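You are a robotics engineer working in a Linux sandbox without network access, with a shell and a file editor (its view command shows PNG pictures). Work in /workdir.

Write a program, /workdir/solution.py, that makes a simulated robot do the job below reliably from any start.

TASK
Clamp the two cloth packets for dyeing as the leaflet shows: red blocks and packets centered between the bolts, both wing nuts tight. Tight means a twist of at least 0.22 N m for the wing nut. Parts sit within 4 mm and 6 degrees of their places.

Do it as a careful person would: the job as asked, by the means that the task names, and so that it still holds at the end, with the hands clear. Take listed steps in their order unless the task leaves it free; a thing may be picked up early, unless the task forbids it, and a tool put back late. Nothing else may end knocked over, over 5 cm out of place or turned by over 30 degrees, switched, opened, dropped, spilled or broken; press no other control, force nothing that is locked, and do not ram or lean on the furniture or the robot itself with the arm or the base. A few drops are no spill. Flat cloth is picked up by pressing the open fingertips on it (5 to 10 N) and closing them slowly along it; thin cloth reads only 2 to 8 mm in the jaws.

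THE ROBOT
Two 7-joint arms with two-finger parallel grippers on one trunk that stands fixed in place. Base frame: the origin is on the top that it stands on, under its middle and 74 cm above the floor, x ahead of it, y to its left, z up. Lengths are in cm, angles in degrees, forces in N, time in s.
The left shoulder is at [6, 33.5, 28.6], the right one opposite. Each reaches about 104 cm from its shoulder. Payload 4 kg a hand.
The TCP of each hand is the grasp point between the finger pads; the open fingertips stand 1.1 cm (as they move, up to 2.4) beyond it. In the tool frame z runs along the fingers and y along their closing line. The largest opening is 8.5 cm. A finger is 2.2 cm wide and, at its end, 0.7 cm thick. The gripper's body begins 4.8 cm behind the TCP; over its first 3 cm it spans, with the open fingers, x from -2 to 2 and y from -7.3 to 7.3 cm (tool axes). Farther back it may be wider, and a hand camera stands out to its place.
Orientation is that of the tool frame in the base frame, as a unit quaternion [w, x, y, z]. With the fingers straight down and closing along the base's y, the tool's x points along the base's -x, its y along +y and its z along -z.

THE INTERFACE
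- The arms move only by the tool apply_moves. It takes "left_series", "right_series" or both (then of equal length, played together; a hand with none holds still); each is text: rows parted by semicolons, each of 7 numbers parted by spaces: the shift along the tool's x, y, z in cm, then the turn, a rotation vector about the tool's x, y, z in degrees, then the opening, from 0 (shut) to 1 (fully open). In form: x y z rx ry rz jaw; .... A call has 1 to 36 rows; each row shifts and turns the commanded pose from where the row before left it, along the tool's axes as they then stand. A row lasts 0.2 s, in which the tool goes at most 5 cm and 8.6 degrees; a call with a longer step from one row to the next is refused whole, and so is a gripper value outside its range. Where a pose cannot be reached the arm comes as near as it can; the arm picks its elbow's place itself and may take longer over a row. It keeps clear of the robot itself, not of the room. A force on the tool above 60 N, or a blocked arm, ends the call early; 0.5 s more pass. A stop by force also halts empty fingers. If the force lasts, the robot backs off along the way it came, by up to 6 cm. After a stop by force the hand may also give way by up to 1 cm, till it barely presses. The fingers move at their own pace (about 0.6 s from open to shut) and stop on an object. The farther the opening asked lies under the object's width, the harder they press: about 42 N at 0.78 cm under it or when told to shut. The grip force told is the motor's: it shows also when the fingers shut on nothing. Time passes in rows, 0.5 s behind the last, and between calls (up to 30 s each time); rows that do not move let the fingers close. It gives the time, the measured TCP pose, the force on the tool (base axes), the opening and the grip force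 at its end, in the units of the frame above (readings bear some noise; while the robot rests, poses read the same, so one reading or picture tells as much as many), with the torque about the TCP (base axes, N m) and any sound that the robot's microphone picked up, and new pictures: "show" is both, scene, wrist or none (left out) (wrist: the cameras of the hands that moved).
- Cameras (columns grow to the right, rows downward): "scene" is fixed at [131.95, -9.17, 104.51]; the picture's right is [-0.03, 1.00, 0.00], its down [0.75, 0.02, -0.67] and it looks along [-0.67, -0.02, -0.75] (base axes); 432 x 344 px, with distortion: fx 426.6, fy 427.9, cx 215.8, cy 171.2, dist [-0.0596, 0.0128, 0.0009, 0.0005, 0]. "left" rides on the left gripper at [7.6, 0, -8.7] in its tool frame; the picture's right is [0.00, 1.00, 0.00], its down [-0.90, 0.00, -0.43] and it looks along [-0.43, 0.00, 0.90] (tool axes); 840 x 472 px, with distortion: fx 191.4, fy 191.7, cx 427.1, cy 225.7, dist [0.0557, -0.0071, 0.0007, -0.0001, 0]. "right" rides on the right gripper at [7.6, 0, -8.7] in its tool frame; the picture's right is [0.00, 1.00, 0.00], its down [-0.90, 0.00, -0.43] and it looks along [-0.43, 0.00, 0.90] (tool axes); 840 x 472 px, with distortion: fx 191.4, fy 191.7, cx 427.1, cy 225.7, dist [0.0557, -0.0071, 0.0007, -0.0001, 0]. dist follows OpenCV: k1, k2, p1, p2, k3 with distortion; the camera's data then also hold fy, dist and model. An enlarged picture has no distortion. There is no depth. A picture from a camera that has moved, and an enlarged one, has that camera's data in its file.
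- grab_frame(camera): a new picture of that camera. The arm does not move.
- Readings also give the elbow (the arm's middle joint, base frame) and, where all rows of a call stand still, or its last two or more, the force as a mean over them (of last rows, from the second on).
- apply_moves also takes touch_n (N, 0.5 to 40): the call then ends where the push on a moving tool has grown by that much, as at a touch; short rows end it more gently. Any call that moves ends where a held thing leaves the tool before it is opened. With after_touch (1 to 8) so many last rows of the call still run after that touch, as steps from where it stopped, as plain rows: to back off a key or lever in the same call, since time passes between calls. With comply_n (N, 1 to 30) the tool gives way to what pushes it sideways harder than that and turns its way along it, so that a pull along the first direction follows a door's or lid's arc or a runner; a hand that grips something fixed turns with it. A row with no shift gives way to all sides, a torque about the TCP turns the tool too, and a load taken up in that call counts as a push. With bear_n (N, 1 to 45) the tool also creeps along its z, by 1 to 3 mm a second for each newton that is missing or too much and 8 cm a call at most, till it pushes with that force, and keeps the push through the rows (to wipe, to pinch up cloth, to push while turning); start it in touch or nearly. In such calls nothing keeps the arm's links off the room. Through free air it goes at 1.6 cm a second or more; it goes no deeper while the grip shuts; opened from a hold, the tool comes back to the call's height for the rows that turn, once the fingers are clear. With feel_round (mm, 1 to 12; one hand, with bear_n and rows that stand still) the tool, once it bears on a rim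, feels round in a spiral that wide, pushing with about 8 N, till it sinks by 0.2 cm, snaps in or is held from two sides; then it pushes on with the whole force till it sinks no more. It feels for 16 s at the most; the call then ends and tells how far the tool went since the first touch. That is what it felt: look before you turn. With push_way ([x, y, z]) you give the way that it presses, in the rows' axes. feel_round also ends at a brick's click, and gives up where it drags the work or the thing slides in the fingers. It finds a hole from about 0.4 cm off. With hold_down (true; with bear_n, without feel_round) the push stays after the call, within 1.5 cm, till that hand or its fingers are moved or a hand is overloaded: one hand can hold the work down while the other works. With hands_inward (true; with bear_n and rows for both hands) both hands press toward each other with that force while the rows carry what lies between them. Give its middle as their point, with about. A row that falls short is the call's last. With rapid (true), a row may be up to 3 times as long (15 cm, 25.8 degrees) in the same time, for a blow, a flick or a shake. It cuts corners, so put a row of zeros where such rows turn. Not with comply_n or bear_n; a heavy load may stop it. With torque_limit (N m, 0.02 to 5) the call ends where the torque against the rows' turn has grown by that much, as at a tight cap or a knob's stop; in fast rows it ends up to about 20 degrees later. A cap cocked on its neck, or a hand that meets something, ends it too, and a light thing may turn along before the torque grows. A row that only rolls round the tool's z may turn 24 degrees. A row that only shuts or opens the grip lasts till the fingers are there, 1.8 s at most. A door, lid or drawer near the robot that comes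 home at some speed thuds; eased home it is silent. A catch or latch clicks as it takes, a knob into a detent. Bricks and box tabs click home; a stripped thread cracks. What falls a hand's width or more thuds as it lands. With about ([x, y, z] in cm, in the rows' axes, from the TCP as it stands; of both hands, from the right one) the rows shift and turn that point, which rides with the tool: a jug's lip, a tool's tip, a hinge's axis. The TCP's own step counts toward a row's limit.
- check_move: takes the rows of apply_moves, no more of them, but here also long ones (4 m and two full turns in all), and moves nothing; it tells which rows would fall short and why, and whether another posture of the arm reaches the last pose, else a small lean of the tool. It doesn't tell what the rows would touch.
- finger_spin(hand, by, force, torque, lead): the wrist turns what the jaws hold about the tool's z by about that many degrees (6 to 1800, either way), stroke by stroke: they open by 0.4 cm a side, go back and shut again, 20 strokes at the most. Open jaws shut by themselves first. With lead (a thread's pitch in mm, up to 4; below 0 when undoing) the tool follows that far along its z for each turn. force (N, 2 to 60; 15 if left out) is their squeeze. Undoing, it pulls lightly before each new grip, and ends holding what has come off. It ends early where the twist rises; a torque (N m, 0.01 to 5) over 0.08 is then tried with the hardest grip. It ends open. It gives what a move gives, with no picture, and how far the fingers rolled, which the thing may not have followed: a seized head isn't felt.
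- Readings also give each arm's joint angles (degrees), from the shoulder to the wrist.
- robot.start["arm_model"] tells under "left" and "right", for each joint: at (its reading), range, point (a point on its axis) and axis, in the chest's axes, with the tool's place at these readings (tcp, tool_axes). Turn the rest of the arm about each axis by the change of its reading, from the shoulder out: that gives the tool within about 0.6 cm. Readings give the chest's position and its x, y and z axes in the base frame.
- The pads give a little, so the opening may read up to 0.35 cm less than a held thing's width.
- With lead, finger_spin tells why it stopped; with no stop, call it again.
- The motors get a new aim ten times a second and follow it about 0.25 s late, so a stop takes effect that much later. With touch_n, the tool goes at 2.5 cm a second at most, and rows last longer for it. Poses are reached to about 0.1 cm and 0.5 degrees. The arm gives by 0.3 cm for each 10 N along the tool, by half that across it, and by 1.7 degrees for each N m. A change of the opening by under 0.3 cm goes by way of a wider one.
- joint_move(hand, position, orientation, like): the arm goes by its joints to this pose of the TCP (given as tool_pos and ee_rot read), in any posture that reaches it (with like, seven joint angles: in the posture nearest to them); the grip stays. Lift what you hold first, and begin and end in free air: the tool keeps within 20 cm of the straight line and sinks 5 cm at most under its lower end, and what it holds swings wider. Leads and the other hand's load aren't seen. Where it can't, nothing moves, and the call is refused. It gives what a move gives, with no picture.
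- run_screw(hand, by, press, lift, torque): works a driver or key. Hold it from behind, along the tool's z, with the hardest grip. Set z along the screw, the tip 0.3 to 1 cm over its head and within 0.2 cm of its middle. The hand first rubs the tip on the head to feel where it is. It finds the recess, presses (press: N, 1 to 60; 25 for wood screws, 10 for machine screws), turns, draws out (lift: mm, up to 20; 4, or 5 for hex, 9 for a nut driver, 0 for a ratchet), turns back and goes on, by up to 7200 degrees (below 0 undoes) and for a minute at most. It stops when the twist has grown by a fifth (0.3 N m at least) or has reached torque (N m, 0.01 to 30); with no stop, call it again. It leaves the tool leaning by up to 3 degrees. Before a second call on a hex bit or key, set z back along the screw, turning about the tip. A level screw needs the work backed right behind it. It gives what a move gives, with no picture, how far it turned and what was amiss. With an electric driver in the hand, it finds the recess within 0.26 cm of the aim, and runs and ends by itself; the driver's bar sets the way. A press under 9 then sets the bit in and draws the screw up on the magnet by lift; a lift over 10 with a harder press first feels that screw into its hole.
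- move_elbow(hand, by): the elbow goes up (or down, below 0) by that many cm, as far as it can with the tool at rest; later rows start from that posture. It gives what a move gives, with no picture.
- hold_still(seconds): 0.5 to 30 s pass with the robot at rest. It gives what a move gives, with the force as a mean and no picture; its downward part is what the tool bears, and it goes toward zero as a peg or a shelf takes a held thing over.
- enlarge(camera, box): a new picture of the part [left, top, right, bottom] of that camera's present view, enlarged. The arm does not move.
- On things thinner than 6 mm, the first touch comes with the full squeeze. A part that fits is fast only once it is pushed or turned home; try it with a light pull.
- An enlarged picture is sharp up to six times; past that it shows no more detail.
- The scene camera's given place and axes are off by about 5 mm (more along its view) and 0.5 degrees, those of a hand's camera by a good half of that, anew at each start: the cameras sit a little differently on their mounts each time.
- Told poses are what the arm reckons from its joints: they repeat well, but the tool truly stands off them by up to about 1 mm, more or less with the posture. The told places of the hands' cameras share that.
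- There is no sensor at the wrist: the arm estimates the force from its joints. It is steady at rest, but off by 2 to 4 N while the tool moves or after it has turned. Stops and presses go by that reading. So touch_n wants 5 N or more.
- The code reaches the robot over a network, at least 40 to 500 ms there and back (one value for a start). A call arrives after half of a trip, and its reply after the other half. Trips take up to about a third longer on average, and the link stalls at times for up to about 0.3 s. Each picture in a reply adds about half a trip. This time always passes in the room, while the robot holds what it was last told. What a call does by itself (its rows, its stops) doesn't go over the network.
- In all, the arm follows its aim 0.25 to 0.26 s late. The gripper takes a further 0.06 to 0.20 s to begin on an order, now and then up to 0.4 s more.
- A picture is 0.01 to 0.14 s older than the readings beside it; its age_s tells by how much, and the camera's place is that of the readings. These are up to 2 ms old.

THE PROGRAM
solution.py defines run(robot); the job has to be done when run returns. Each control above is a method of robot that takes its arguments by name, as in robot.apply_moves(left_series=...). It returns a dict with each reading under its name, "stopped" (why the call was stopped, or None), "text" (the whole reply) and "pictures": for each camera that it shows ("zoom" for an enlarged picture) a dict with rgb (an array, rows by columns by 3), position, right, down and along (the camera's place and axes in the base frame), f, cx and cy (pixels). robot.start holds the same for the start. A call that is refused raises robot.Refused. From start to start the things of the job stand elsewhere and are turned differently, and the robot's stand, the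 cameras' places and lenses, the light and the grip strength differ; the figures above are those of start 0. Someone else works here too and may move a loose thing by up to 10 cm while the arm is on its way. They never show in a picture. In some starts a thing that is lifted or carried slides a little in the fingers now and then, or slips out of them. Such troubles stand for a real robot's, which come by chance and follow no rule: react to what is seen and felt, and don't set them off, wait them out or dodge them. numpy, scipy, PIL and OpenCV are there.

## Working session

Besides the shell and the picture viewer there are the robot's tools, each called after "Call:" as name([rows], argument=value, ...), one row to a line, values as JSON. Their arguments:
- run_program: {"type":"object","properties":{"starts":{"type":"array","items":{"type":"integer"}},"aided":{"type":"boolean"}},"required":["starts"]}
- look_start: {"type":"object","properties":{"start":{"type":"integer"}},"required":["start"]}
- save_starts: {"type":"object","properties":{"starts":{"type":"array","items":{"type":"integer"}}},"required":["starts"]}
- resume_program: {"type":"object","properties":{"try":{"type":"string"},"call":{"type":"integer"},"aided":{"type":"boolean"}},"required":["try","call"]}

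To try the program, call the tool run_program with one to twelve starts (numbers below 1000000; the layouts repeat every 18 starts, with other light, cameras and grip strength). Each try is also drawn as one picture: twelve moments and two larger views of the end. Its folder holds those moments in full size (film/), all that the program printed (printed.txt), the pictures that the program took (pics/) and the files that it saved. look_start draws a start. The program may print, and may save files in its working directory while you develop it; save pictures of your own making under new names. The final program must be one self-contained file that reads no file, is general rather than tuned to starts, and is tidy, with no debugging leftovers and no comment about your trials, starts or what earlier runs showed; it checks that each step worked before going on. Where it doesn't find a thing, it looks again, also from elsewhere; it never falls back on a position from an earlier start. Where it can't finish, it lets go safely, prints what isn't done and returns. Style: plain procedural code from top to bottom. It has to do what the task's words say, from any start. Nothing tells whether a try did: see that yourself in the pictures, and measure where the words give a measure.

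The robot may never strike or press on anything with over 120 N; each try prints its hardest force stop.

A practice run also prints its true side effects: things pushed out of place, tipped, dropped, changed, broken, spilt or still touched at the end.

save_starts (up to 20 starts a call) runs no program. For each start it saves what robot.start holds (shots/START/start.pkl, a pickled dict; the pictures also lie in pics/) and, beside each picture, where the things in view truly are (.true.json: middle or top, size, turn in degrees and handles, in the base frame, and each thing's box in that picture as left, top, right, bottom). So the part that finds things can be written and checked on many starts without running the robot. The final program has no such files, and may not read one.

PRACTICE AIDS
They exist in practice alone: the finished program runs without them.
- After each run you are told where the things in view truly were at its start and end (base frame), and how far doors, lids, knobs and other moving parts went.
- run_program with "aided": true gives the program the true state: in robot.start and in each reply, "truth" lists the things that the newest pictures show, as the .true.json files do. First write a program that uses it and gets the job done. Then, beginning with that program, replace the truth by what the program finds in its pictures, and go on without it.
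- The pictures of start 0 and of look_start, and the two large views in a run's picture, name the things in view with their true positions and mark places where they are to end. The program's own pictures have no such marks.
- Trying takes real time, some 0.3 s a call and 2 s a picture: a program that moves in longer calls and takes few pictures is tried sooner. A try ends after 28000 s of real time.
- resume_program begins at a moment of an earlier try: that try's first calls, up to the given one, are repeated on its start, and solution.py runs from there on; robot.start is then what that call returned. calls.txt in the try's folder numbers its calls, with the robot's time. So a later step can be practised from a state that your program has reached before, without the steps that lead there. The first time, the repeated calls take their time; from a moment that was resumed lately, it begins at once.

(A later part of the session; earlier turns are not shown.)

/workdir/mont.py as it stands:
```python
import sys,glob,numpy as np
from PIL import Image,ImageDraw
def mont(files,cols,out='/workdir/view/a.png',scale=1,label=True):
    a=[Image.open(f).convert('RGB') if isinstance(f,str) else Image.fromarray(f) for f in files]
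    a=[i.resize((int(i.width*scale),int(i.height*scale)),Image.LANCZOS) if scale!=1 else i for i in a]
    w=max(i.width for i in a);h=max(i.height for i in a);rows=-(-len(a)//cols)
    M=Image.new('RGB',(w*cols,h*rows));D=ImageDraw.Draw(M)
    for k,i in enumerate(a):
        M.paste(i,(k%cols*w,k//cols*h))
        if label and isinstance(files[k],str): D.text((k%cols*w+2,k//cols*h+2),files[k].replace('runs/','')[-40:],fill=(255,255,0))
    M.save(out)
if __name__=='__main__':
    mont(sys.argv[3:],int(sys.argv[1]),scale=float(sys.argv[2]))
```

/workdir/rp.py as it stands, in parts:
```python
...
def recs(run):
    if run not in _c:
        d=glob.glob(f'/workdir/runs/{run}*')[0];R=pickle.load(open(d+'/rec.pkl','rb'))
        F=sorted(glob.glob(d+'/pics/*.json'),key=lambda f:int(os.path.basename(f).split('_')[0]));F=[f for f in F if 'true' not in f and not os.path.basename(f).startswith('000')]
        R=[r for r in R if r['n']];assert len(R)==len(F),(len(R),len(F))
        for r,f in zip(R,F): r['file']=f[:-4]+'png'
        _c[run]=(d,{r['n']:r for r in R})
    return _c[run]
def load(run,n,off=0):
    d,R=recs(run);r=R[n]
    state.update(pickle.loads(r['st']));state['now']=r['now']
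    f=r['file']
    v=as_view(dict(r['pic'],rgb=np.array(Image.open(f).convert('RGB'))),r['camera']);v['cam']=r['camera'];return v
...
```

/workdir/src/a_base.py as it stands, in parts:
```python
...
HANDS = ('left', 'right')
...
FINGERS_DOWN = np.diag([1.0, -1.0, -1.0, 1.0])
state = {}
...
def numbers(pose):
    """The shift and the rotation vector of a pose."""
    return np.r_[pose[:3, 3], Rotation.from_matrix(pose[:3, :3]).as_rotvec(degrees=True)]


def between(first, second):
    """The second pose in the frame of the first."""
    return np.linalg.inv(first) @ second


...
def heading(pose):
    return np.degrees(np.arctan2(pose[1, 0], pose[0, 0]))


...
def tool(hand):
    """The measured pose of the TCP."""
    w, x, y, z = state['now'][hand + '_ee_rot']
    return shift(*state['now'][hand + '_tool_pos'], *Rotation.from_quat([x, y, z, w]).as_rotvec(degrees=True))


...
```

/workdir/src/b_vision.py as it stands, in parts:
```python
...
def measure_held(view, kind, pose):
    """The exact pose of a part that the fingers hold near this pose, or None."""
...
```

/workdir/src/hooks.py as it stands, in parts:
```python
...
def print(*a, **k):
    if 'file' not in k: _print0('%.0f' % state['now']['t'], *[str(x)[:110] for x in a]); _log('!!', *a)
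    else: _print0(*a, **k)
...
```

```bash
cd /workdir; cat runs/017_start5/log.txt | awk '$1>235 && $1<455' | cut -c1-190 | grep -v 'spot\|fit\|circle\|truth\|  #.* 1  D' | awk '$1<330 || $1>405' | cut -c1-190
```

```text
 235.8    #134 r 6  D[41.71 -14.35 18.00|h28.0 t0.1] w 3.84 F [1.0, 1.2, -1.1] Tz 0.03 J7 -18.1  
 235.8 measure (view135 washer [48.40 -10.77 10.70|h135.1 t0.0]) -> [48.35 -10.76 10.70|h0.0 t0.0] TRUE [48.4, -11.0, 10.8] y121.0 t0 z10.7 c0.0
 235.8 fix_bolt (view135 1) -> True [54.06 -16.40 1.10|h135.1 t0.0] TRUE [54.1, -16.6, 6.4] y135.0 t0 z1.1 c0.0
 235.8 find_on_clamp (right washer 10.70 1) -> [48.35 -10.76 10.70|h0.0 t0.0]  c0.2
 235.8 install (washer 10.70 1) -> None  c1.9
 235.8 == install (washer 10.70 -1)
 238.5    #137 r 6  D[42.81 1.68 18.03|h43.3 t0.1] w 3.84 F [0.7, -0.5, -2.6] Tz 0.02 J7 -20.6  
 238.5 measure (view138 washer [48.47 6.17 1.90|h0.0 t0.0]) -> [48.41 6.20 1.90|h0.0 t0.0] TRUE [48.4, 6.0, 2.0] y135.0 t0 z1.9 c0.0
 238.5 plan_grasp (right washer [48.41 6.20 1.90|h0.0 t0.0] view138) -> (D[48.41 6.20 3.83|h40.0 t0.0] 4.00)  c0.4
 240.9    #139 r 6  D[48.36 6.21 7.32|h40.0 t0.1] w 3.95 F [0.1, -0.1, -0.3] Tz 0.14 J7 -23.7  
 240.9 measure (view140 washer [48.41 6.20 1.90|h0.0 t0.0]) -> [48.40 6.20 1.90|h0.0 t0.0] TRUE [48.4, 6.0, 2.0] y135.0 t0 z1.9 c0.0
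 243.4    #141 r 9 {'touch_n': 8} D[48.38 6.25 3.83|h40.0 t0.2] w 3.95 F [1.2, -0.7, 1.2] Tz 0.03 J7 -24.6  
 244.8    #142 r 2  D[48.39 6.25 3.86|h40.0 t0.2] w 2.36 F [0.6, -0.6, 1.6] Tz 0.0 J7 -24.6  
 245.9    #143 r 3  D[48.41 6.20 6.90|h40.0 t0.2] w 2.36 F [0.6, -1.2, -1.7] Tz -0.18 J7 -23.4  
 245.9 pick (right washer [48.41 6.20 1.90|h0.0 t0.0] view138) -> D[-0.02 0.00 1.96|h0.0 t0.0]  c0.5
 245.9 == place (right washer 10.70 -1)
 250.9    #144 r 22  D[55.81 -22.84 14.93|h11.8 t0.0] w 2.36 F [1.2, -1.0, -0.6] Tz -0.08 J7 -17.7  
 250.9 measure_held (view145 washer [55.79 -22.85 12.97|h11.8 t0.0]) -> [55.38 -22.77 12.61|h11.8 t1.8] d [-0.38  0.15 -0.36  0.13  1.76 -0.  ] TRUE [55.7, -22.9, 13.1] y108.0 t2 z12.9 c0.1
 250.9 fix_bolt (view145 -1) -> True [54.05 -16.44 1.10|h135.1 t0.0] TRUE [54.1, -16.6, 6.4] y135.0 t0 z1.1 c0.0
 252.7    #146 r 5  D[60.09 -22.17 14.69|h11.8 t0.0] w 2.36 F [1.5, 0.0, 0.0] Tz -0.1 J7 -16.0  
 259.8    #151 r 29 {'touch_n': 6} D[60.14 -22.17 13.72|h11.8 t0.0] w 2.36 F [-1.2, 0.0, 1.6] Tz 0.13 J7 -16.1 stopped in row 17 (right hand): the force on the tool changed by as much as was
 260.9    #152 r 2  D[60.14 -22.17 13.71|h11.8 t0.0] w 3.84 F [-1.3, 0.2, 1.1] Tz 0.12 J7 -16.1  
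 260.9 place (right washer 10.70 -1) -> None  c0.3
 262.6    #153 r 6  D[52.27 -23.58 18.01|h11.8 t0.0] w 3.84 F [-1.0, 0.8, 1.6] Tz -0.01 J7 -16.1  
 262.6 measure (view154 washer [59.72 -22.08 10.70|h135.1 t0.0]) -> [59.90 -21.88 10.70|h0.0 t0.0] TRUE [60.0, -22.2, 11.6] y107.0 t45 z10.6 c0.1
 262.6 fix_bolt (view154 -1) -> True [54.35 -16.31 1.10|h135.1 t0.0] TRUE [54.1, -16.6, 6.4] y135.0 t0 z1.1 c0.0
 262.6 find_on_clamp (right washer 10.70 -1) -> [59.90 -21.88 10.70|h0.0 t0.0]  c0.2
 262.6 install (washer 10.70 -1) -> None  c1.8
 262.6 == install (nut 11.70 1)
 266.1    #156 r 9  D[37.49 3.43 18.02|h49.1 t0.2] w 3.84 F [-0.9, 1.1, 1.0] Tz -0.09 J7 -21.5  
 266.1 measure (view157 nut [42.67 9.47 1.10|h0.0 t0.0]) -> [42.70 9.41 1.10|h84.6 t0.0] TRUE [42.7, 9.2, 2.2] y84.0 t0 z1.1 c0.0
 266.1 plan_grasp (right nut [42.70 9.41 1.10|h84.6 t0.0] view157) -> (D[42.70 9.41 3.72|h62.1 t0.0] 3.14)  c0.0
 268.1    #158 r 6  D[42.76 9.53 7.25|h62.1 t0.3] w 3.15 F [-0.8, 2.1, 1.1] Tz 0.13 J7 -11.8  
 268.1 measure (view159 nut [42.70 9.41 1.10|h84.6 t0.0]) -> [42.64 9.39 1.10|h80.9 t0.0] TRUE [42.7, 9.2, 2.2] y84.0 t0 z1.1 c0.0
 271.4    #161 r 9 {'touch_n': 8} D[42.62 9.37 3.69|h62.1 t0.3] w 3.15 F [-0.8, -2.1, 0.1] Tz 0.16 J7 -13.1  
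 272.6    #162 r 2  D[42.65 9.36 3.70|h62.1 t0.3] w 1.44 F [-0.5, -1.9, 0.2] Tz 0.18 J7 -13.1  
 273.8    #163 r 3  D[42.66 9.33 7.57|h62.1 t0.3] w 1.44 F [-1.0, -1.9, -2.3] Tz 0.11 J7 -11.4  
 273.8 pick (right nut [42.70 9.41 1.10|h84.6 t0.0] view157) -> D[0.06 0.00 2.60|h-22.5 t0.0]  c0.2
 273.8 == place (right nut 11.70 1)
 278.7    #164 r 22  D[52.61 -12.40 15.57|h152.6 t0.2] w 1.44 F [-1.8, 0.5, 0.4] Tz -0.13 J7 92.4  
 278.7 measure_held (view165 nut [52.55 -12.37 12.97|h175.1 t0.2]) -> [52.71 -12.28 12.98|h175.7 t1.3] d [-0.16 -0.11  0.01  0.14  1.39  0.65] TRUE [52.7, -12.5, 14.0] y175.0 t1 z13.0 c0.1
 278.7 fix_bolt (view165 1) -> True [54.10 -16.39 1.10|h135.1 t0.0] TRUE [54.1, -16.6, 6.4] y135.0 t0 z1.1 c0.0
 280.5    #166 r 5  D[48.35 -10.78 14.99|h152.1 t0.1] w 1.44 F [-0.9, -0.7, 0.3] Tz 0.01 J7 85.1  
 284.8    #168 r 16 {'touch_n': 6} D[48.38 -10.89 14.22|h152.2 t0.2] w 1.44 F [0.7, -2.0, -0.7] Tz 0.05 J7 84.8 stopped in row 15 (right hand): the force on the tool changed by as much as wa
 291.9    #169 r 32 {'bear_n': 4} D[48.50 -10.83 14.18|h-98.0 t0.3] w 1.44 F [-1.6, -3.1, 2.6] Tz 0.03 J7 -122.9  
 293.7    #170 r 2  D[48.48 -10.85 14.16|h-98.0 t0.2] w 5.36 F [1.0, -1.1, -0.9] Tz 0.03 J7 -122.9  
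 293.7 place (right nut 11.70 1) -> None  c0.2
 298.2    #171 r 20  D[41.81 -14.23 17.73|h28.0 t0.2] w 5.36 F [0.8, -0.1, -1.6] Tz 0.18 J7 -13.1  
 298.2 measure (view172 nut [48.43 -10.75 11.70|h135.1 t0.0]) -> [48.30 -10.70 11.70|h-75.4 t0.0] TRUE [48.4, -10.9, 12.6] y-76.0 t0 z11.5 c0.0
 298.2 find_on_clamp (right nut 11.70 1) -> [48.30 -10.70 11.70|h-75.4 t0.0]  c0.1
 298.2 install (nut 11.70 1) -> None  c1.5
 298.2 == run_down (1)
 299.1 fix_bolt (view174 1) -> True [53.98 -16.35 1.10|h135.1 t0.0] TRUE [54.0, -16.6, 6.4] y134.0 t0 z1.1 c0.0
 299.1 measure (view174 nut [48.31 -10.71 11.70|h135.1 t0.0]) -> [48.31 -10.71 11.70|h-75.4 t0.0] TRUE [48.4, -10.9, 12.6] y-76.0 t0 z11.5 c0.0
 301.7    #175 r 9  D[48.39 -10.65 16.75|h82.1 t0.3] w 5.36 F [1.9, -2.0, 0.2] Tz 0.32 J7 32.9  
 303.7    #177 r 6 {'touch_n': 8} D[48.36 -10.67 14.35|h82.1 t0.3] w 5.36 F [-1.2, 1.3, -0.5] Tz 0.03 J7 31.7  
 303.7 reach_nut (1) -> (right 11.56)  c0.3
 307.6    #179 r 9  D[48.31 -10.57 14.30|h-62.0 t0.2] w 1.44 F [-1.8, 1.8, -0.5] Tz -0.17 J7 -46.0  
 312.3    #180 r 11  D[48.42 -10.68 14.31|h118.2 t0.1] w 1.48 F [1.4, 2.2, -1.9] Tz -0.3 J7 52.7  
 315.1    #181 r 10  D[48.36 -10.54 14.25|h-62.0 t0.3] w 1.48 F [-2.7, 2.7, -1.8] Tz -0.12 J7 -48.7  
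 319.8    #182 r 11  D[48.41 -10.69 14.25|h118.2 t0.2] w 1.44 F [2.8, -0.9, -1.3] Tz -0.46 J7 49.5  
 322.6    #183 r 10  D[48.31 -10.67 14.17|h-61.8 t0.1] w 1.44 F [-1.1, -0.5, -2.3] Tz -0.06 J7 -51.3  
 327.0    #184 r 11  D[48.39 -10.69 14.18|h118.2 t0.1] w 1.44 F [-0.6, 3.0, -1.1] Tz -0.12 J7 46.7  
 329.9    #185 r 10  D[48.32 -10.58 14.09|h-62.0 t0.4] w 1.44 F [-4.0, 2.2, -1.7] Tz -0.21 J7 -54.7  
 405.7    #216 r 4  D[59.77 -23.11 15.10|h133.3 t0.2] w 1.44 F [-2.1, -1.9, 2.0] Tz 0.04 J7 89.4  
 412.5    #221 r 17 {'touch_n': 6} D[59.81 -23.09 14.39|h133.3 t0.2] w 1.44 F [0.4, -1.0, 1.9] Tz 0.07 J7 89.2 stopped in row 16 (right hand): the force on the tool changed by as much as was
 419.4    #222 r 32 {'bear_n': 4} D[60.02 -21.30 13.42|h-116.7 t0.1] w 1.44 F [-0.9, -2.0, 3.2] Tz -0.1 J7 -125.9  
 420.8    #223 r 2  D[60.02 -21.32 13.21|h-116.7 t0.1] w 5.36 F [0.4, -1.1, -1.1] Tz -0.08 J7 -125.9  
 420.8 place (right nut 11.70 -1) -> None  c0.3
 425.6    #224 r 21  D[51.76 -23.75 17.77|h11.7 t0.3] w 5.36 F [1.8, -0.6, -1.5] Tz -0.05 J7 -14.0  
 425.6 measure (view225 nut [59.23 -22.21 11.70|h135.1 t0.0]) -> [59.17 -22.12 11.70|h-62.0 t0.0] TRUE [60.1, -21.2, 11.9] y85.0 t12 z10.4 c0.0
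 425.6 find_on_clamp (right nut 11.70 -1) -> [59.17 -22.12 11.70|h-62.0 t0.0]  c0.2
 425.6 install (nut 11.70 -1) -> None  c1.5
 425.6 == run_down (-1)
 426.5 fix_bolt (view227 -1) -> True [53.49 -16.48 1.10|h135.1 t0.0] TRUE [53.8, -16.5, 6.4] y133.0 t0 z1.1 c0.0
 426.5 measure (view227 nut [59.16 -22.12 11.70|h135.1 t0.0]) -> [59.16 -22.12 11.70|h-62.1 t0.0] TRUE [60.1, -21.2, 11.9] y85.0 t12 z10.4 c0.0
 429.9    #228 r 13  D[59.13 -22.17 16.80|h95.5 t0.1] w 5.36 F [2.3, -1.4, -0.4] Tz 0.1 J7 59.9  
 432.2    #230 r 8 {'touch_n': 8} D[59.12 -22.20 13.92|h95.4 t0.1] w 5.36 F [-1.8, 1.0, 0.7] Tz -0.2 J7 58.2  
 433.0 reach_nut (-1) -> (right 11.10)  c0.3
 437.2    #233 r 10  D[59.18 -22.23 14.18|h-77.9 t0.2] w 1.48 F [-2.6, -1.9, 6.5] Tz -0.2 J7 -46.9  
 443.0    #234 r 11  D[59.23 -22.07 13.89|h102.0 t0.2] w 0.76 F [-2.7, 1.6, -0.2] Tz -0.29 J7 60.7  
 443.0 !! Trying again: the fingers did not close well on a nut
 443.0 == let_go ()
 445.1    #235 r 2  D[59.23 -22.16 13.84|h102.0 t0.2] w 2.28 F [-1.5, 0.5, 0.0] Tz -0.22 J7 60.7  
 445.9 let_go () -> None  c0.0
 445.9 == run_down (-1)
 449.0    #237 r 13  D[51.75 -23.78 17.81|h11.9 t0.2] w 2.28 F [-1.8, 1.3, -1.3] Tz -0.15 J7 -17.0  
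 449.0 fix_bolt (view238 -1) -> True [53.53 -16.36 1.10|h135.1 t0.0] TRUE [53.7, -16.4, 6.4] y134.0 t0 z1.1 c0.0
 449.0 measure (view238 nut [59.20 -22.00 11.10|h135.1 t0.0]) -> None TRUE [66.8, -15.4, 2.2] y43.0 t0 z1.1 c0.0
 449.0 !! Trying again: a nut does not show on its bolt
 449.0 == let_go ()
 450.0 let_go () -> None  c0.0
 450.0 == run_down (-1)
 451.1    #240 r 3  D[51.75 -23.62 17.82|h11.9 t0.3] w 2.28 F [-2.4, 0.7, -2.0] Tz -0.16 J7 -17.1  
 451.1 fix_bolt (view241 -1) -> True [53.57 -16.37 1.10|h135.1 t0.0] TRUE [53.7, -16.4, 6.4] y134.0 t0 z1.1 c0.0
 451.1 measure (view241 nut [59.24 -22.01 11.10|h135.1 t0.0]) -> None TRUE [66.8, -15.4, 2.2] y43.0 t0 z1.1 c0.0
 451.1 !! Gave up: a nut does not show on its bolt. Not done: nut, tightening the nuts.
 451.1 == let_go ()
 452.1 let_go () -> None  c0.0
```

```bash
cd /workdir; grep measure_held runs/017_start*/log.txt | grep -v 'block\|packet' | cut -c14-230; python3 - <<'E'
from rp import *
import re
ims=[]
for run in ('017_start4','017_start9','017_start5'):
    for l in open(f'runs/{run}/log.txt'):
        m=re.search(r'measure_held \(view(\d+) (washer|nut)',l)
        if m:
            v=load(run,int(m[1]));ims.append(np.uint8(v['rgb']))
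mont.mont(ims,2,scale=0.8)
print([i.shape for i in ims])
E
```

```text
t0/log.txt: 208.5 measure_held (view111 bar [46.17 -3.84 13.02|h44.7 t0.2]) -> [46.11 -3.75 12.96|h44.5 t0.2] d [ 0.02  0.11 -0.06 -0.   -0.   -0.19] TRUE [46.2, -3.8, 13.8] y45.0 t0 z13.0 c0.1
t4/log.txt: 244.1 measure_held (view116 bar [55.44 -4.93 12.98|h90.2 t0.2]) -> [55.35 -4.93 12.99|h90.1 t0.5] d [ 0.01  0.09  0.01 -0.    0.43 -0.05] TRUE [55.4, -5.0, 13.8] y90.0 t0 z13.0 c0.1
t4/log.txt: 329.4 measure_held (view157 washer [48.09 5.37 12.95|h-33.8 t0.4]) -> [47.90 5.38 12.73|h-33.8 t0.3] d [-0.16 -0.11 -0.22 -0.16 -0.16 -0.  ] TRUE [48.0, 5.3, 13.0] y79.0 t0 z12.9 c0.1
t5/log.txt: 191.2 measure_held (view105 bar [56.91 -13.66 12.95|h-45.1 t0.1]) -> [56.96 -13.60 12.93|h-45.1 t0.3] d [-0.01  0.08 -0.02 -0.    0.15 -0.  ] TRUE [57.0, -13.8, 13.7] y135.0 t0 z12.9 c0.1
t5/log.txt: 223.4 measure_held (view125 washer [44.80 -12.70 12.95|h28.1 t0.1]) -> [44.45 -12.70 12.66|h28.1 t1.6] d [-0.31  0.16 -0.29 -0.08  1.48  0.  ] TRUE [44.7, -12.8, 13.1] y124.0 t0 z13.0 c0.1
t5/log.txt: 250.9 measure_held (view145 washer [55.79 -22.85 12.97|h11.8 t0.0]) -> [55.38 -22.77 12.61|h11.8 t1.8] d [-0.38  0.15 -0.36  0.13  1.76 -0.  ] TRUE [55.7, -22.9, 13.1] y108.0 t2 z12.9 c0.1
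t5/log.txt: 278.7 measure_held (view165 nut [52.55 -12.37 12.97|h175.1 t0.2]) -> [52.71 -12.28 12.98|h175.7 t1.3] d [-0.16 -0.11  0.01  0.14  1.39  0.65] TRUE [52.7, -12.5, 14.0] y175.0 t1 z13.0 c0.1
t5/log.txt: 404.1 measure_held (view215 nut [62.88 -24.53 12.77|h159.5 t0.2]) -> [62.31 -23.61 12.42|h163.4 t3.3] d [ 0.86 -0.66 -0.35 -3.29  0.91  3.87] TRUE [62.8, -24.5, 13.8] y-21.0 t1 z12.7 c0.1
t9/log.txt: 202.3 measure_held (view98 bar [49.81 -0.28 13.14|h44.9 t0.1]) -> [49.69 -0.35 13.02|h44.7 t0.6] d [-0.13  0.03 -0.12  0.    0.68 -0.27] TRUE [49.7, -0.4, 13.9] y-135.0 t8 z12.8 c0.1
t9/log.txt: 239.3 measure_held (view120 washer [49.54 9.55 13.55|h-26.4 t1.2]) -> [49.09 9.89 12.93|h-26.3 t1.1] d [-0.56  0.11 -0.61  0.87  1.44  0.  ] TRUE [49.6, 9.6, 13.6] y41.0 t1 z13.5 c0.1
[(475, 840, 3), (475, 840, 3), (475, 840, 3), (475, 840, 3), (475, 840, 3), (475, 840, 3)]
```

View /workdir/view/a.png

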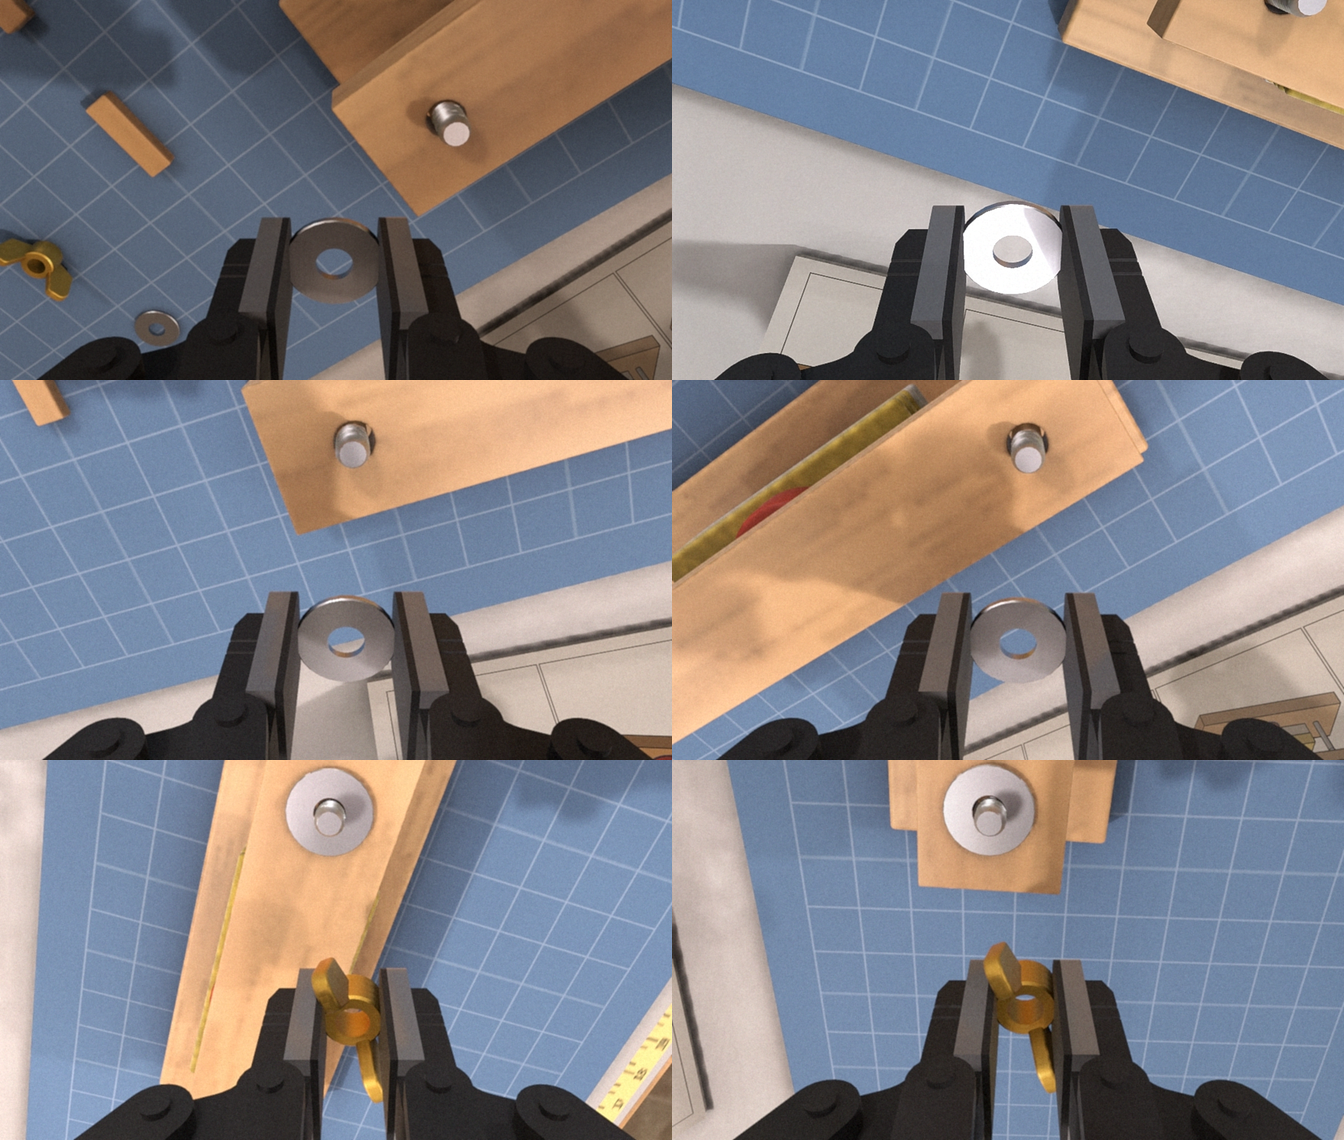

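```bash
cd /workdir; cat > t9.py <<'E'
from rp import *
import re
ims=[]
for run in ('017_start0','017_start4','017_start9','017_start5'):
    for l in open(f'runs/{run}/log.txt'):
        m=re.search(r'measure_held \(view(\d+) (washer|nut|block|\w+ packet|bar)',l)
        if m:
            v=load(run,int(m[1]));k=m[2];h=v['cam']
            T=tool(h);held=state['held'][1]
            p=measure_held(v,k,T@held)
            print(run[4:],h[0],k[:6].ljust(6),'prior',numbers(held@FINGERS_DOWN),'meas',None if p is None else numbers(between(T,p)@FINGERS_DOWN),'cam',numbers(between(T,v['told']))[:3], state['now'][h+'_grip_width'])
E
python3 t9.py
```

```text
start0 r block  prior [-0.02  0.    2.3   0.    0.    0.  ] meas [-0.04 -0.1   2.38 -0.    2.62 -0.45] cam [ 7.48 -0.08 -8.61] 4.44
start0 r white  prior [0.02 0.   2.29 0.   0.   0.  ] meas [ 0.02 -0.14  3.17 -0.   -1.22  0.43] cam [ 7.51 -0.06 -8.65] 5.2
start0 r yellow prior [0.06 0.   2.23 0.   0.   0.  ] meas [-0.05 -0.13  2.52  0.   -0.51  0.02] cam [ 7.52 -0.09 -8.61] 5.2
start0 r block  prior [-0.    0.    2.38  0.    0.    0.  ] meas [-0.04 -0.13  2.46  0.    2.22 -0.46] cam [ 7.47 -0.09 -8.6 ] 4.6
start0 r bar    prior [-0.02  0.    2.34  0.    0.    0.  ] meas [ 0.   -0.11  2.4  -0.    0.    0.19] cam [ 7.5  -0.06 -8.59] 4.0
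start4 r block  prior [0.06 0.   2.37 0.   0.   0.  ] meas [ 0.26 -0.09  2.26  0.    2.17 -0.14] cam [ 7.72 -0.12 -8.64] 4.55
start4 r white  prior [-0.05  0.    2.25  0.    0.    0.  ] meas [-0.08 -0.1   2.28  0.   -0.57 -0.2 ] cam [ 7.71 -0.1  -8.63] 5.2
start4 r yellow prior [0.01 0.   2.29 0.   0.   0.  ] meas [ 0.14 -0.05  3.08  0.   -0.23 -0.26] cam [ 7.74 -0.07 -8.64] 5.2
start4 r block  prior [0.03 0.   2.41 0.   0.   0.  ] meas [ 0.15 -0.05  2.53 -0.   -0.07 -0.2 ] cam [ 7.74 -0.08 -8.6 ] 4.6
start4 r bar    prior [0.04 0.   2.35 0.   0.   0.  ] meas [ 0.04 -0.09  2.34 -0.   -0.43  0.05] cam [ 7.7  -0.08 -8.64] 4.0
start4 l washer prior [0.03 0.   1.92 0.   0.   0.  ] meas [-0.13  0.11  2.14 -0.16  0.16  0.  ] cam [ 7.66  0.08 -8.67] 2.21
start9 r block  prior [0.02 0.   2.38 0.   0.   0.  ] meas [-0.07  0.2   2.38  0.    2.19 -0.23] cam [ 7.68  0.16 -8.62] 4.6
start9 r white  prior [-0.04  0.    2.28  0.    0.    0.  ] meas [ 0.    0.15  2.38 -0.   -0.7   0.07] cam [ 7.69  0.13 -8.62] 5.21
start9 r yellow prior [-0.08  0.    2.32  0.    0.    0.  ] meas [-0.05  0.19  2.49 -0.   -0.49 -0.22] cam [ 7.69  0.17 -8.61] 5.21
start9 r block  prior [0.03 0.   2.43 0.   0.   0.  ] meas [-0.07  0.24  2.45 -0.    1.37  0.02] cam [ 7.66  0.19 -8.61] 4.6
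start9 l bar    prior [0.02 0.   2.57 0.   0.   0.  ] meas [-0.11 -0.03  2.69  0.   -0.68  0.27] cam [ 7.7  -0.05 -8.72] 4.12
start9 l washer prior [0.04 0.   2.   0.   0.   0.  ] meas [-0.52 -0.11  2.61  0.87 -1.44 -0.  ] cam [ 7.57 -0.13 -8.77] 2.2
start5 r block  prior [0.07 0.   2.36 0.   0.   0.  ] meas [-0.19 -0.12  2.44  0.    2.03  0.07] cam [ 7.43 -0.09 -8.66] 4.6
start5 r white  prior [0.03 0.   2.33 0.   0.   0.  ] meas [-0.09 -0.1   2.36  0.   -0.43 -0.11] cam [ 7.45 -0.1  -8.59] 5.21
start5 r yellow prior [0.   0.   2.13 0.   0.   0.  ] meas [-0.03 -0.08  2.35 -0.   -0.22 -0.2 ] cam [ 7.44 -0.07 -8.58] 5.21
start5 r block  prior [0.02 0.   2.28 0.   0.   0.  ] meas [-0.18 -0.08  2.36 -0.    2.13  0.06] cam [ 7.46 -0.08 -8.63] 4.45
start5 r bar    prior [-0.03  0.    2.3   0.    0.    0.  ] meas [-0.04 -0.08  2.32 -0.   -0.15  0.  ] cam [ 7.48 -0.08 -8.61] 3.99
start5 r washer prior [0.03 0.   1.96 0.   0.   0.  ] meas [-0.28 -0.16  2.25 -0.08 -1.48 -0.  ] cam [ 7.67 -0.18 -8.61] 2.36
start5 r washer prior [-0.02  0.    1.96  0.    0.    0.  ] meas [-0.41 -0.15  2.32  0.13 -1.76  0.  ] cam [ 7.61 -0.2  -8.6 ] 2.36
start5 r nut    prior [  0.06   0.     2.6    0.     0.   -22.5 ] meas [ -0.04   0.16   2.59  -0.14  -1.4  -23.15] cam [ 7.77  0.12 -8.62] 1.44
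start5 r nut    prior [  0.     0.     2.59   0.     0.   -22.5 ] meas [  1.04   0.28   2.94  -3.43  -0.25 -26.36] cam [ 7.83  0.09 -8.61] 1.44
```

```bash
cd /workdir; cat > t10.py <<'E'
from rp import *
def told(p):
    T=np.eye(4);T[:3]=np.column_stack([p[k] for k in ('right','down','along','position')]);return T
for run in ('017_start0','017_start4','017_start9','017_start5'):
    d,R=recs(run)
    for h in HANDS:
        A=[];B=[];Z=[]
        for n,r in R.items():
            if r['camera']!=h: continue
            state['now']=r['now'];A.append(tool(h));B.append(told(r['pic']));Z.append('dist' in r['pic'] and np.any(r['pic']['dist']))
        A=np.array(A);B=np.array(B);Z=np.array(Z,bool)
        # position: B = A.t + A.R m + w
        M=np.concatenate([np.concatenate([a[:3,:3],np.eye(3)],1) for a in A]);y=np.concatenate([b[:3,3]-a[:3,3] for a,b in zip(A,B)])
        pr=np.zeros((1,6));pr[0,2]=0.01
        s=np.linalg.lstsq(np.vstack([M,pr]),np.r_[y,-8.7*0.01],rcond=None)[0]
        res=(M@s-y).reshape(-1,3)
        print(run,h,len(A),'mount',s[:3],'world',s[3:],'rms',res.std(0),'max',abs(res).max(0))
        if Z.any():
            rel=np.array([numbers(between(a,b)) for a,b in zip(A[Z],B[Z])])
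            print('    full pics: rot',rel.mean(0)[3:],rel.std(0)[3:],len(rel))
E
python3 t10.py; python3 -c "
import json;print(open('/workdir/start0/pics/000_right.json').read()[:900])"
```

```text
017_start0 left 3 mount [ 7.64 -0.01 -8.4 ] world [ 0.07 -0.08  0.34] rms [0.01 0.02 0.03] max [0.02 0.03 0.04]
017_start0 right 74 mount [ 7.63 -0.   -7.6 ] world [-0.15 -0.05  1.02] rms [0.02 0.02 0.03] max [0.07 0.08 0.11]
    full pics: rot [-20.01 -20.07  88.39] [0.09 0.06 0.04] 20
017_start4 left 34 mount [ 7.66  0.01 -6.75] world [-0.04 -0.07  1.97] rms [0.03 0.02 0.04] max [0.07 0.05 0.1 ]
    full pics: rot [-20.03 -20.05  88.3 ] [0.03 0.06 0.04] 9
017_start4 right 46 mount [ 7.63 -0.01 -9.21] world [-0.09  0.08 -0.57] rms [0.03 0.03 0.11] max [0.11 0.08 0.74]
    full pics: rot [-19.96 -19.97  88.33] [0.14 0.08 0.08] 12
017_start9 left 47 mount [ 7.66  0.   -8.51] world [-0.02  0.13  0.2 ] rms [0.03 0.03 0.04] max [0.11 0.1  0.14]
    full pics: rot [-19.94 -20.02  88.47] [0.06 0.05 0.06] 12
017_start9 right 25 mount [ 7.63  0.01 -5.44] world [ 0.13 -0.08  3.19] rms [0.03 0.02 0.03] max [0.06 0.04 0.06]
    full pics: rot [-19.96 -19.99  88.42] [0.05 0.03 0.05] 6
017_start5 left 4 mount [ 7.63 -0.   -8.57] world [-0.07 -0.13  0.17] rms [0.01 0.01 0.02] max [0.01 0.01 0.04]
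017_start5 right 61 mount [ 7.64 -0.   -8.7 ] world [-0.07  0.18 -0.09] rms [0.02 0.02 0.02] max [0.05 0.04 0.05]
    full pics: rot [-20.01 -19.93  88.35] [0.02 0.03 0.04] 11
{"position": [38.7, -28.31, 43.19], "right": [0.0017, 1.0, 0.0028], "down": [0.9024, -0.0028, 0.4308], "along": [0.4309, 0.0017, -0.9024], "f": 191.4, "cx": 427.1, "cy": 225.7, "fy": 191.7, "dist": [0.0557, -0.0071, 0.0007, -0.0001, 0], "model": "radial", "age_s": 0.025}
```

```bash
cd /workdir; grep -h 'calibrate.*True' runs/017_start*/log.txt runs/016*/log.txt | cut -c1-200; cat > t11.py <<'E'
from rp import *
def told(p):
    T=np.eye(4);T[:3]=np.column_stack([p[k] for k in ('right','down','along','position')]);return T
def qp(now,h):
    state['now']=now;return tool(h)
for s in list(range(0,18)):
    st=pickle.load(open(f'shots/{s}/start.pkl','rb'))
    o=[]
    for h in HANDS:
        T=qp(st,h);B=told(st['pictures'][h]);o.append(numbers(between(T,B)))
    print(s,*o)
# rotation: world-fixed part
for run in ('017_start0','017_start4','017_start9','017_start5'):
    d,R=recs(run)
    for h in HANDS:
        P=[(qp(r['now'],h),told(r['pic'])) for r in R.values() if r['camera']==h and np.any(r['pic'].get('dist',0))]
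        if len(P)<5: continue
        for a,b in P[:12]: print('   ',run,h,'%.0f'%heading(a),numbers(between(a,b)))
        break
E
python3 t11.py
```

```text
  23.9 calibrate (left) -> True [43.51 -1.13 1.10|h45.2 t0.0] TRUE [43.5, -1.1, 6.4] y45.0 t0 z1.1[-0.19  0.15 -0.22  0.32 -0.01  0.05] c1.8
  39.3 calibrate (right) -> True [43.38 -1.04 1.10|h44.6 t0.0] TRUE [43.5, -1.1, 6.4] y45.0 t0 z1.1[-0.4  -0.28 -0.    0.19  0.11  0.06] c1.9
  25.7 calibrate (left) -> True [51.52 -5.02 1.10|h90.2 t0.0] TRUE [51.5, -5.0, 6.4] y90.0 t0 z1.1[ 0.05  0.28 -0.33 -0.11 -0.13 -0.03] c2.0
  43.0 calibrate (right) -> True [51.42 -4.88 1.10|h90.2 t0.0] TRUE [51.5, -5.0, 6.4] y90.0 t0 z1.1[ 0.44  0.29 -0.33  0.06  0.04  0.04] c1.9
  27.1 calibrate (left) -> True [54.01 -16.72 1.10|h135.4 t0.0] TRUE [54.1, -16.6, 6.4] y135.0 t0 z1.1[-0.13 -0.13 -0.03  0.07  0.42 -0.45] c2.5
  44.4 calibrate (right) -> True [54.07 -16.43 1.10|h135.1 t0.0] TRUE [54.1, -16.6, 6.4] y135.0 t0 z1.1[-0.08  0.12 -0.06  0.17  0.06  0.01] c1.9
  27.8 calibrate (left) -> True [47.03 2.58 1.10|h44.9 t0.0] TRUE [47.0, 2.5, 6.4] y45.0 t0 z1.1[-0.3  -0.21  0.53  0.01  0.13  0.16] c2.6
  44.2 calibrate (right) -> True [47.18 2.36 1.10|h45.0 t0.0] TRUE [47.0, 2.5, 6.4] y45.0 t0 z1.1[-0.11  0.25  0.47  0.07  0.05  0.04] c1.8
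  23.7 calibrate (left) -> True [46.40 -0.02 1.10|h90.2 t0.0] TRUE [46.5, 0.0, 6.4] y90.0 t0 z1.1[-0.41 -0.17  0.2   0.3  -0.11  0.02] cpu 1.8
  38.3 calibrate (right) -> True [46.37 0.06 1.10|h90.0 t0.0] TRUE [46.5, 0.0, 6.4] y90.0 t0 z1.1[-0.35  0.45 -0.11 -0.21  0.08  0.04] cpu 1.9
0 [  7.55  -0.08  -8.73 -19.89 -19.85  88.39] [  7.78  -0.06  -8.6  -19.96 -19.89  88.38]
1 [  7.71  -0.13  -8.75 -20.03 -19.9   88.47] [  7.77   0.17  -8.61 -20.06 -19.94  88.45]
2 [  7.75   0.06  -8.69 -20.11 -20.01  88.38] [  7.5    0.05  -8.62 -20.03 -19.94  88.35]
3 [  7.75  -0.03  -8.74 -19.93 -19.94  88.38] [  7.66   0.14  -8.6  -19.98 -19.93  88.36]
4 [  7.66  -0.08  -8.74 -20.01 -19.95  88.31] [  7.73   0.05  -8.64 -19.96 -19.9   88.32]
5 [  7.76  -0.12  -8.76 -20.07 -20.07  88.32] [  7.7    0.19  -8.61 -19.98 -19.95  88.39]
6 [  7.55   0.08  -8.74 -19.92 -20.07  88.46] [  7.59  -0.12  -8.6  -19.91 -20.05  88.42]
7 [  7.58  -0.1   -8.76 -19.99 -20.15  88.29] [  7.77   0.01  -8.64 -19.99 -20.09  88.3 ]
8 [  7.75   0.01  -8.73 -19.93 -20.02  88.32] [  7.56   0.11  -8.61 -19.95 -20.07  88.33]
9 [  7.62   0.11  -8.73 -20.01 -19.97  88.44] [  7.49  -0.05  -8.61 -19.97 -20.02  88.36]
10 [  7.5    0.07  -8.77 -19.93 -19.86  88.37] [  7.63  -0.22  -8.62 -20.03 -19.92  88.36]
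11 [  7.7   -0.08  -8.75 -19.9  -20.01  88.49] [  7.67   0.16  -8.62 -20.05 -19.94  88.43]
12 [  7.63  -0.13  -8.73 -19.96 -19.92  88.37] [  7.76   0.05  -8.62 -20.01 -19.91  88.31]
13 [  7.74   0.04  -8.74 -20.05 -20.    88.37] [  7.54   0.11  -8.64 -20.1  -19.99  88.35]
14 [  7.76  -0.08  -8.72 -20.07 -19.93  88.51] [  7.63   0.17  -8.58 -19.93 -19.96  88.46]
15 [  7.48  -0.02  -8.79 -19.94 -19.95  88.46] [  7.77  -0.17  -8.63 -19.91 -19.93  88.4 ]
16 [  7.7    0.15  -8.73 -19.94 -19.96  88.34] [  7.46  -0.08  -8.61 -19.93 -20.01  88.35]
17 [  7.75   0.    -8.74 -20.03 -20.01  88.26] [  7.54   0.1   -8.6  -20.02 -19.97  88.25]
    017_start0 right -45 [  7.54   0.15  -8.64 -20.12 -19.95  88.42]
    017_start0 right -45 [  7.54   0.15  -8.63 -20.13 -19.95  88.43]
    017_start0 right -45 [  7.55   0.16  -8.63 -20.13 -20.11  88.42]
    017_start0 right -45 [  7.54   0.14  -8.61 -20.07 -19.94  88.42]
    017_start0 right -45 [  7.58   0.12  -8.62 -20.09 -20.02  88.35]
    017_start0 right -45 [  7.58   0.13  -8.63 -20.2  -20.06  88.36]
    017_start0 right 46 [  7.5   -0.06  -8.64 -19.94 -20.1   88.4 ]
    017_start0 right 49 [  7.53  -0.08  -8.6  -19.91 -20.14  88.42]
    017_start0 right -45 [  7.55   0.17  -8.63 -19.97 -20.1   88.4 ]
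    017_start0 right -13 [  7.54   0.08  -8.73 -19.88 -20.08  88.33]
    017_start0 right 30 [  7.47  -0.02  -8.6  -20.   -20.14  88.43]
    017_start0 right 30 [  7.47  -0.07  -8.63 -19.99 -20.08  88.39]
    017_start4 left -34 [  7.71   0.06  -8.7  -20.06 -19.97  88.33]
    017_start4 left -30 [  7.68   0.03  -8.76 -19.99 -20.12  88.24]
    017_start4 left -30 [  7.68   0.1   -8.72 -20.03 -20.08  88.31]
    017_start4 left -30 [  7.71   0.09  -8.72 -20.04 -20.02  88.28]
    017_start4 left -30 [  7.68   0.08  -8.75 -19.96 -20.01  88.34]
    017_start4 left -30 [  7.73   0.05  -8.76 -20.02 -20.17  88.22]
    017_start4 left -30 [  7.7    0.06  -8.72 -20.01 -20.07  88.33]
    017_start4 left -30 [  7.67   0.13  -8.73 -20.05 -20.03  88.34]
    017_start4 left -30 [  7.69   0.08  -8.68 -20.08 -19.98  88.31]
    017_start9 left -45 [  7.52  -0.04  -8.73 -19.92 -19.99  88.36]
    017_start9 left -26 [  7.57  -0.09  -8.75 -19.85 -20.11  88.57]
    017_start9 left -30 [  7.64  -0.12  -8.74 -19.96 -20.04  88.52]
    017_start9 left -30 [  7.57  -0.1   -8.64 -20.08 -20.02  88.54]
    017_start9 left -30 [  7.57  -0.1   -8.72 -19.91 -20.    88.56]
    017_start9 left -30 [  7.58  -0.09  -8.74 -19.9  -20.03  88.49]
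    017_start9 left -30 [  7.58  -0.12  -8.74 -19.91 -20.06  88.42]
    017_start9 left -30 [  7.61  -0.09  -8.74 -19.91 -20.07  88.44]
    017_start9 left -30 [  7.6   -0.12  -8.76 -19.98 -20.02  88.41]
    017_start9 left -30 [  7.59  -0.09  -8.76 -19.98 -19.93  88.47]
    017_start9 left -30 [  7.62  -0.1   -8.85 -19.89 -19.97  88.43]
    017_start9 left -30 [  7.57  -0.08  -8.71 -19.95 -20.    88.45]
    017_start5 right 45 [  7.71  -0.17  -8.62 -20.01 -19.96  88.33]
    017_start5 right 45 [  7.7   -0.18  -8.61 -20.02 -19.96  88.34]
    017_start5 right 45 [  7.71  -0.21  -8.61 -20.03 -19.88  88.39]
    017_start5 right 45 [  7.72  -0.2   -8.62 -19.98 -19.9   88.38]
    017_start5 right 45 [  7.73  -0.18  -8.58 -20.01 -19.97  88.41]
    017_start5 right -0 [  7.56  -0.21  -8.6  -20.   -19.9   88.25]
    017_start5 right 45 [  7.72  -0.16  -8.59 -19.98 -19.99  88.33]
    017_start5 right 45 [  7.72  -0.17  -8.64 -20.04 -19.91  88.39]
    017_start5 right 28 [  7.66  -0.21  -8.57 -20.05 -19.9   88.33]
    017_start5 right 12 [  7.62  -0.2   -8.58 -19.98 -19.92  88.32]
    017_start5 right 82 [  7.78  -0.08  -8.62 -20.03 -19.94  88.36]
```

```bash
cd /workdir; grep measure_held runs/017_start*/log.txt | grep 'block\|packet' | cut -c14-230 | sed 's/log.txt//;s/measure_held//'; python3 - <<'E'
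from rp import *
d,R=recs('017_start5')
for n in (125,165,135):
    r=R[n];state['now']=r['now'];p=r['pic'];T=np.eye(4);T[:3]=np.column_stack([p[k] for k in ('right','down','along','position')])
    print(numbers(between(tool('right'),T)),p['cx'],p['cy'],p['f'])
E
```

```text
t0/:  58.6  (view28 block [43.36 -1.05 5.27|h44.7 t0.1]) -> [43.27 -0.99 5.19|h45.1 t2.5] d [-0.02  0.1  -0.08 -0.   -2.62  0.45] TRUE [43.4, -1.0, 5.9] y90.0 t0 z5.2 c0.0
t0/:  87.5  (view43 white packet [43.33 -1.03 6.55|h44.5 t0.3]) -> [43.23 -0.93 5.67|h44.1 t1.1] d [-0.    0.14 -0.88 -0.    1.22 -0.43] TRUE [43.3, -1.0, 6.5] y44.0 t1 z5.6 c0.0
t0/: 116.2  (view58 yellow packet [43.38 -1.09 8.12|h44.6 t0.3]) -> [43.21 -1.07 7.83|h44.5 t0.3] d [-0.1   0.13 -0.29  0.    0.51 -0.02] TRUE [43.4, -1.1, 8.9] y-135.0 t0 z8.1 c0.0
t0/: 143.7  (view73 block [43.39 -1.04 9.81|h44.6 t0.2]) -> [43.27 -0.98 9.73|h45.0 t2.4] d [-0.04  0.13 -0.08  0.   -2.22  0.46] TRUE [43.4, -1.0, 10.5] y75.0 t1 z9.8 c0.0
t4/:  64.9  (view28 block [51.38 -4.94 5.27|h90.0 t0.2]) -> [51.29 -4.74 5.37|h90.1 t2.0] d [ 0.2   0.09  0.11  0.   -2.17  0.14] TRUE [51.4, -4.9, 6.0] y-172.0 t1 z5.3 c0.0
t4/:  96.8  (view43 white packet [51.41 -4.86 6.54|h90.2 t0.0]) -> [51.31 -4.89 6.51|h90.4 t0.6] d [-0.03  0.1  -0.03  0.    0.57  0.2 ] TRUE [51.4, -5.0, 7.3] y90.0 t0 z6.5 c0.0
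t4/: 128.8  (view58 yellow packet [51.31 -4.98 8.19|h90.0 t0.1]) -> [51.27 -4.85 7.40|h90.3 t0.3] d [ 0.13  0.05 -0.79  0.    0.23  0.26] TRUE [51.3, -5.0, 8.3] y90.0 t0 z7.5 c0.0
t4/: 158.9  (view73 block [51.36 -5.03 9.79|h90.2 t0.2]) -> [51.31 -4.91 9.67|h90.4 t0.2] d [ 0.12  0.05 -0.12 -0.    0.07  0.2 ] TRUE [51.4, -4.9, 10.4] y120.0 t1 z9.8 c0.0
t5/:  62.0  (view30 block [54.01 -16.44 5.24|h-44.8 t0.1]) -> [53.91 -16.18 5.16|h-44.8 t2.0] d [-0.26  0.12 -0.08  0.   -2.03 -0.07] TRUE [54.0, -16.5, 5.9] y75.0 t0 z5.3 c0.0
t5/:  88.7  (view45 white packet [54.10 -16.36 6.57|h-44.7 t0.2]) -> [54.09 -16.21 6.54|h-44.6 t0.5] d [-0.12  0.1  -0.03  0.    0.43  0.11] TRUE [54.1, -16.4, 7.4] y-45.0 t0 z6.5 c0.0
t5/: 116.1  (view60 yellow packet [54.06 -16.40 8.22|h-45.0 t0.3]) -> [54.09 -16.32 8.00|h-44.8 t0.4] d [-0.03  0.08 -0.22 -0.    0.22  0.2 ] TRUE [54.2, -16.6, 9.0] y135.0 t0 z8.2 c0.0
t5/: 162.1  (view88 block [54.05 -16.36 9.82|h-44.8 t0.0]) -> [53.97 -16.17 9.74|h-44.8 t2.1] d [-0.2   0.08 -0.08 -0.   -2.13 -0.06] TRUE [54.1, -16.4, 10.5] y90.0 t0 z9.8 c0.0
t9/:  64.8  (view30 block [47.13 2.40 5.27|h45.0 t0.2]) -> [47.21 2.20 5.28|h45.3 t2.0] d [-0.09 -0.2   0.    0.   -2.19  0.23] TRUE [47.0, 2.3, 6.0] y75.0 t0 z5.3 c0.0
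t9/:  96.9  (view47 white packet [47.20 2.35 6.59|h45.3 t0.2]) -> [47.33 2.28 6.49|h45.2 t0.5] d [ 0.04 -0.15 -0.1  -0.    0.7  -0.07] TRUE [47.2, 2.4, 7.4] y45.0 t0 z6.5 c0.0
t9/: 127.5  (view62 yellow packet [47.19 2.37 8.19|h45.2 t0.0]) -> [47.35 2.26 8.02|h45.4 t0.5] d [ 0.03 -0.19 -0.17 -0.    0.49  0.22] TRUE [47.2, 2.4, 9.0] y45.0 t0 z8.2 c0.0
t9/: 158.2  (view79 block [47.15 2.31 9.74|h45.2 t0.2]) -> [47.25 2.07 9.72|h45.2 t1.3] d [-0.1  -0.24 -0.02 -0.   -1.37 -0.02] TRUE [47.1, 2.3, 10.5] y75.0 t2 z9.7 c0.0
[  7.67  -0.18  -8.61 -20.03 -19.89  88.41] 428.4 198.5 674.0
[  7.77   0.12  -8.62 -20.11 -19.95  88.27] 437.1 199.8 624.1
[  7.65  -0.21  -8.58 -20.03 -19.89  88.34] 442.1 613.6 738.2
```

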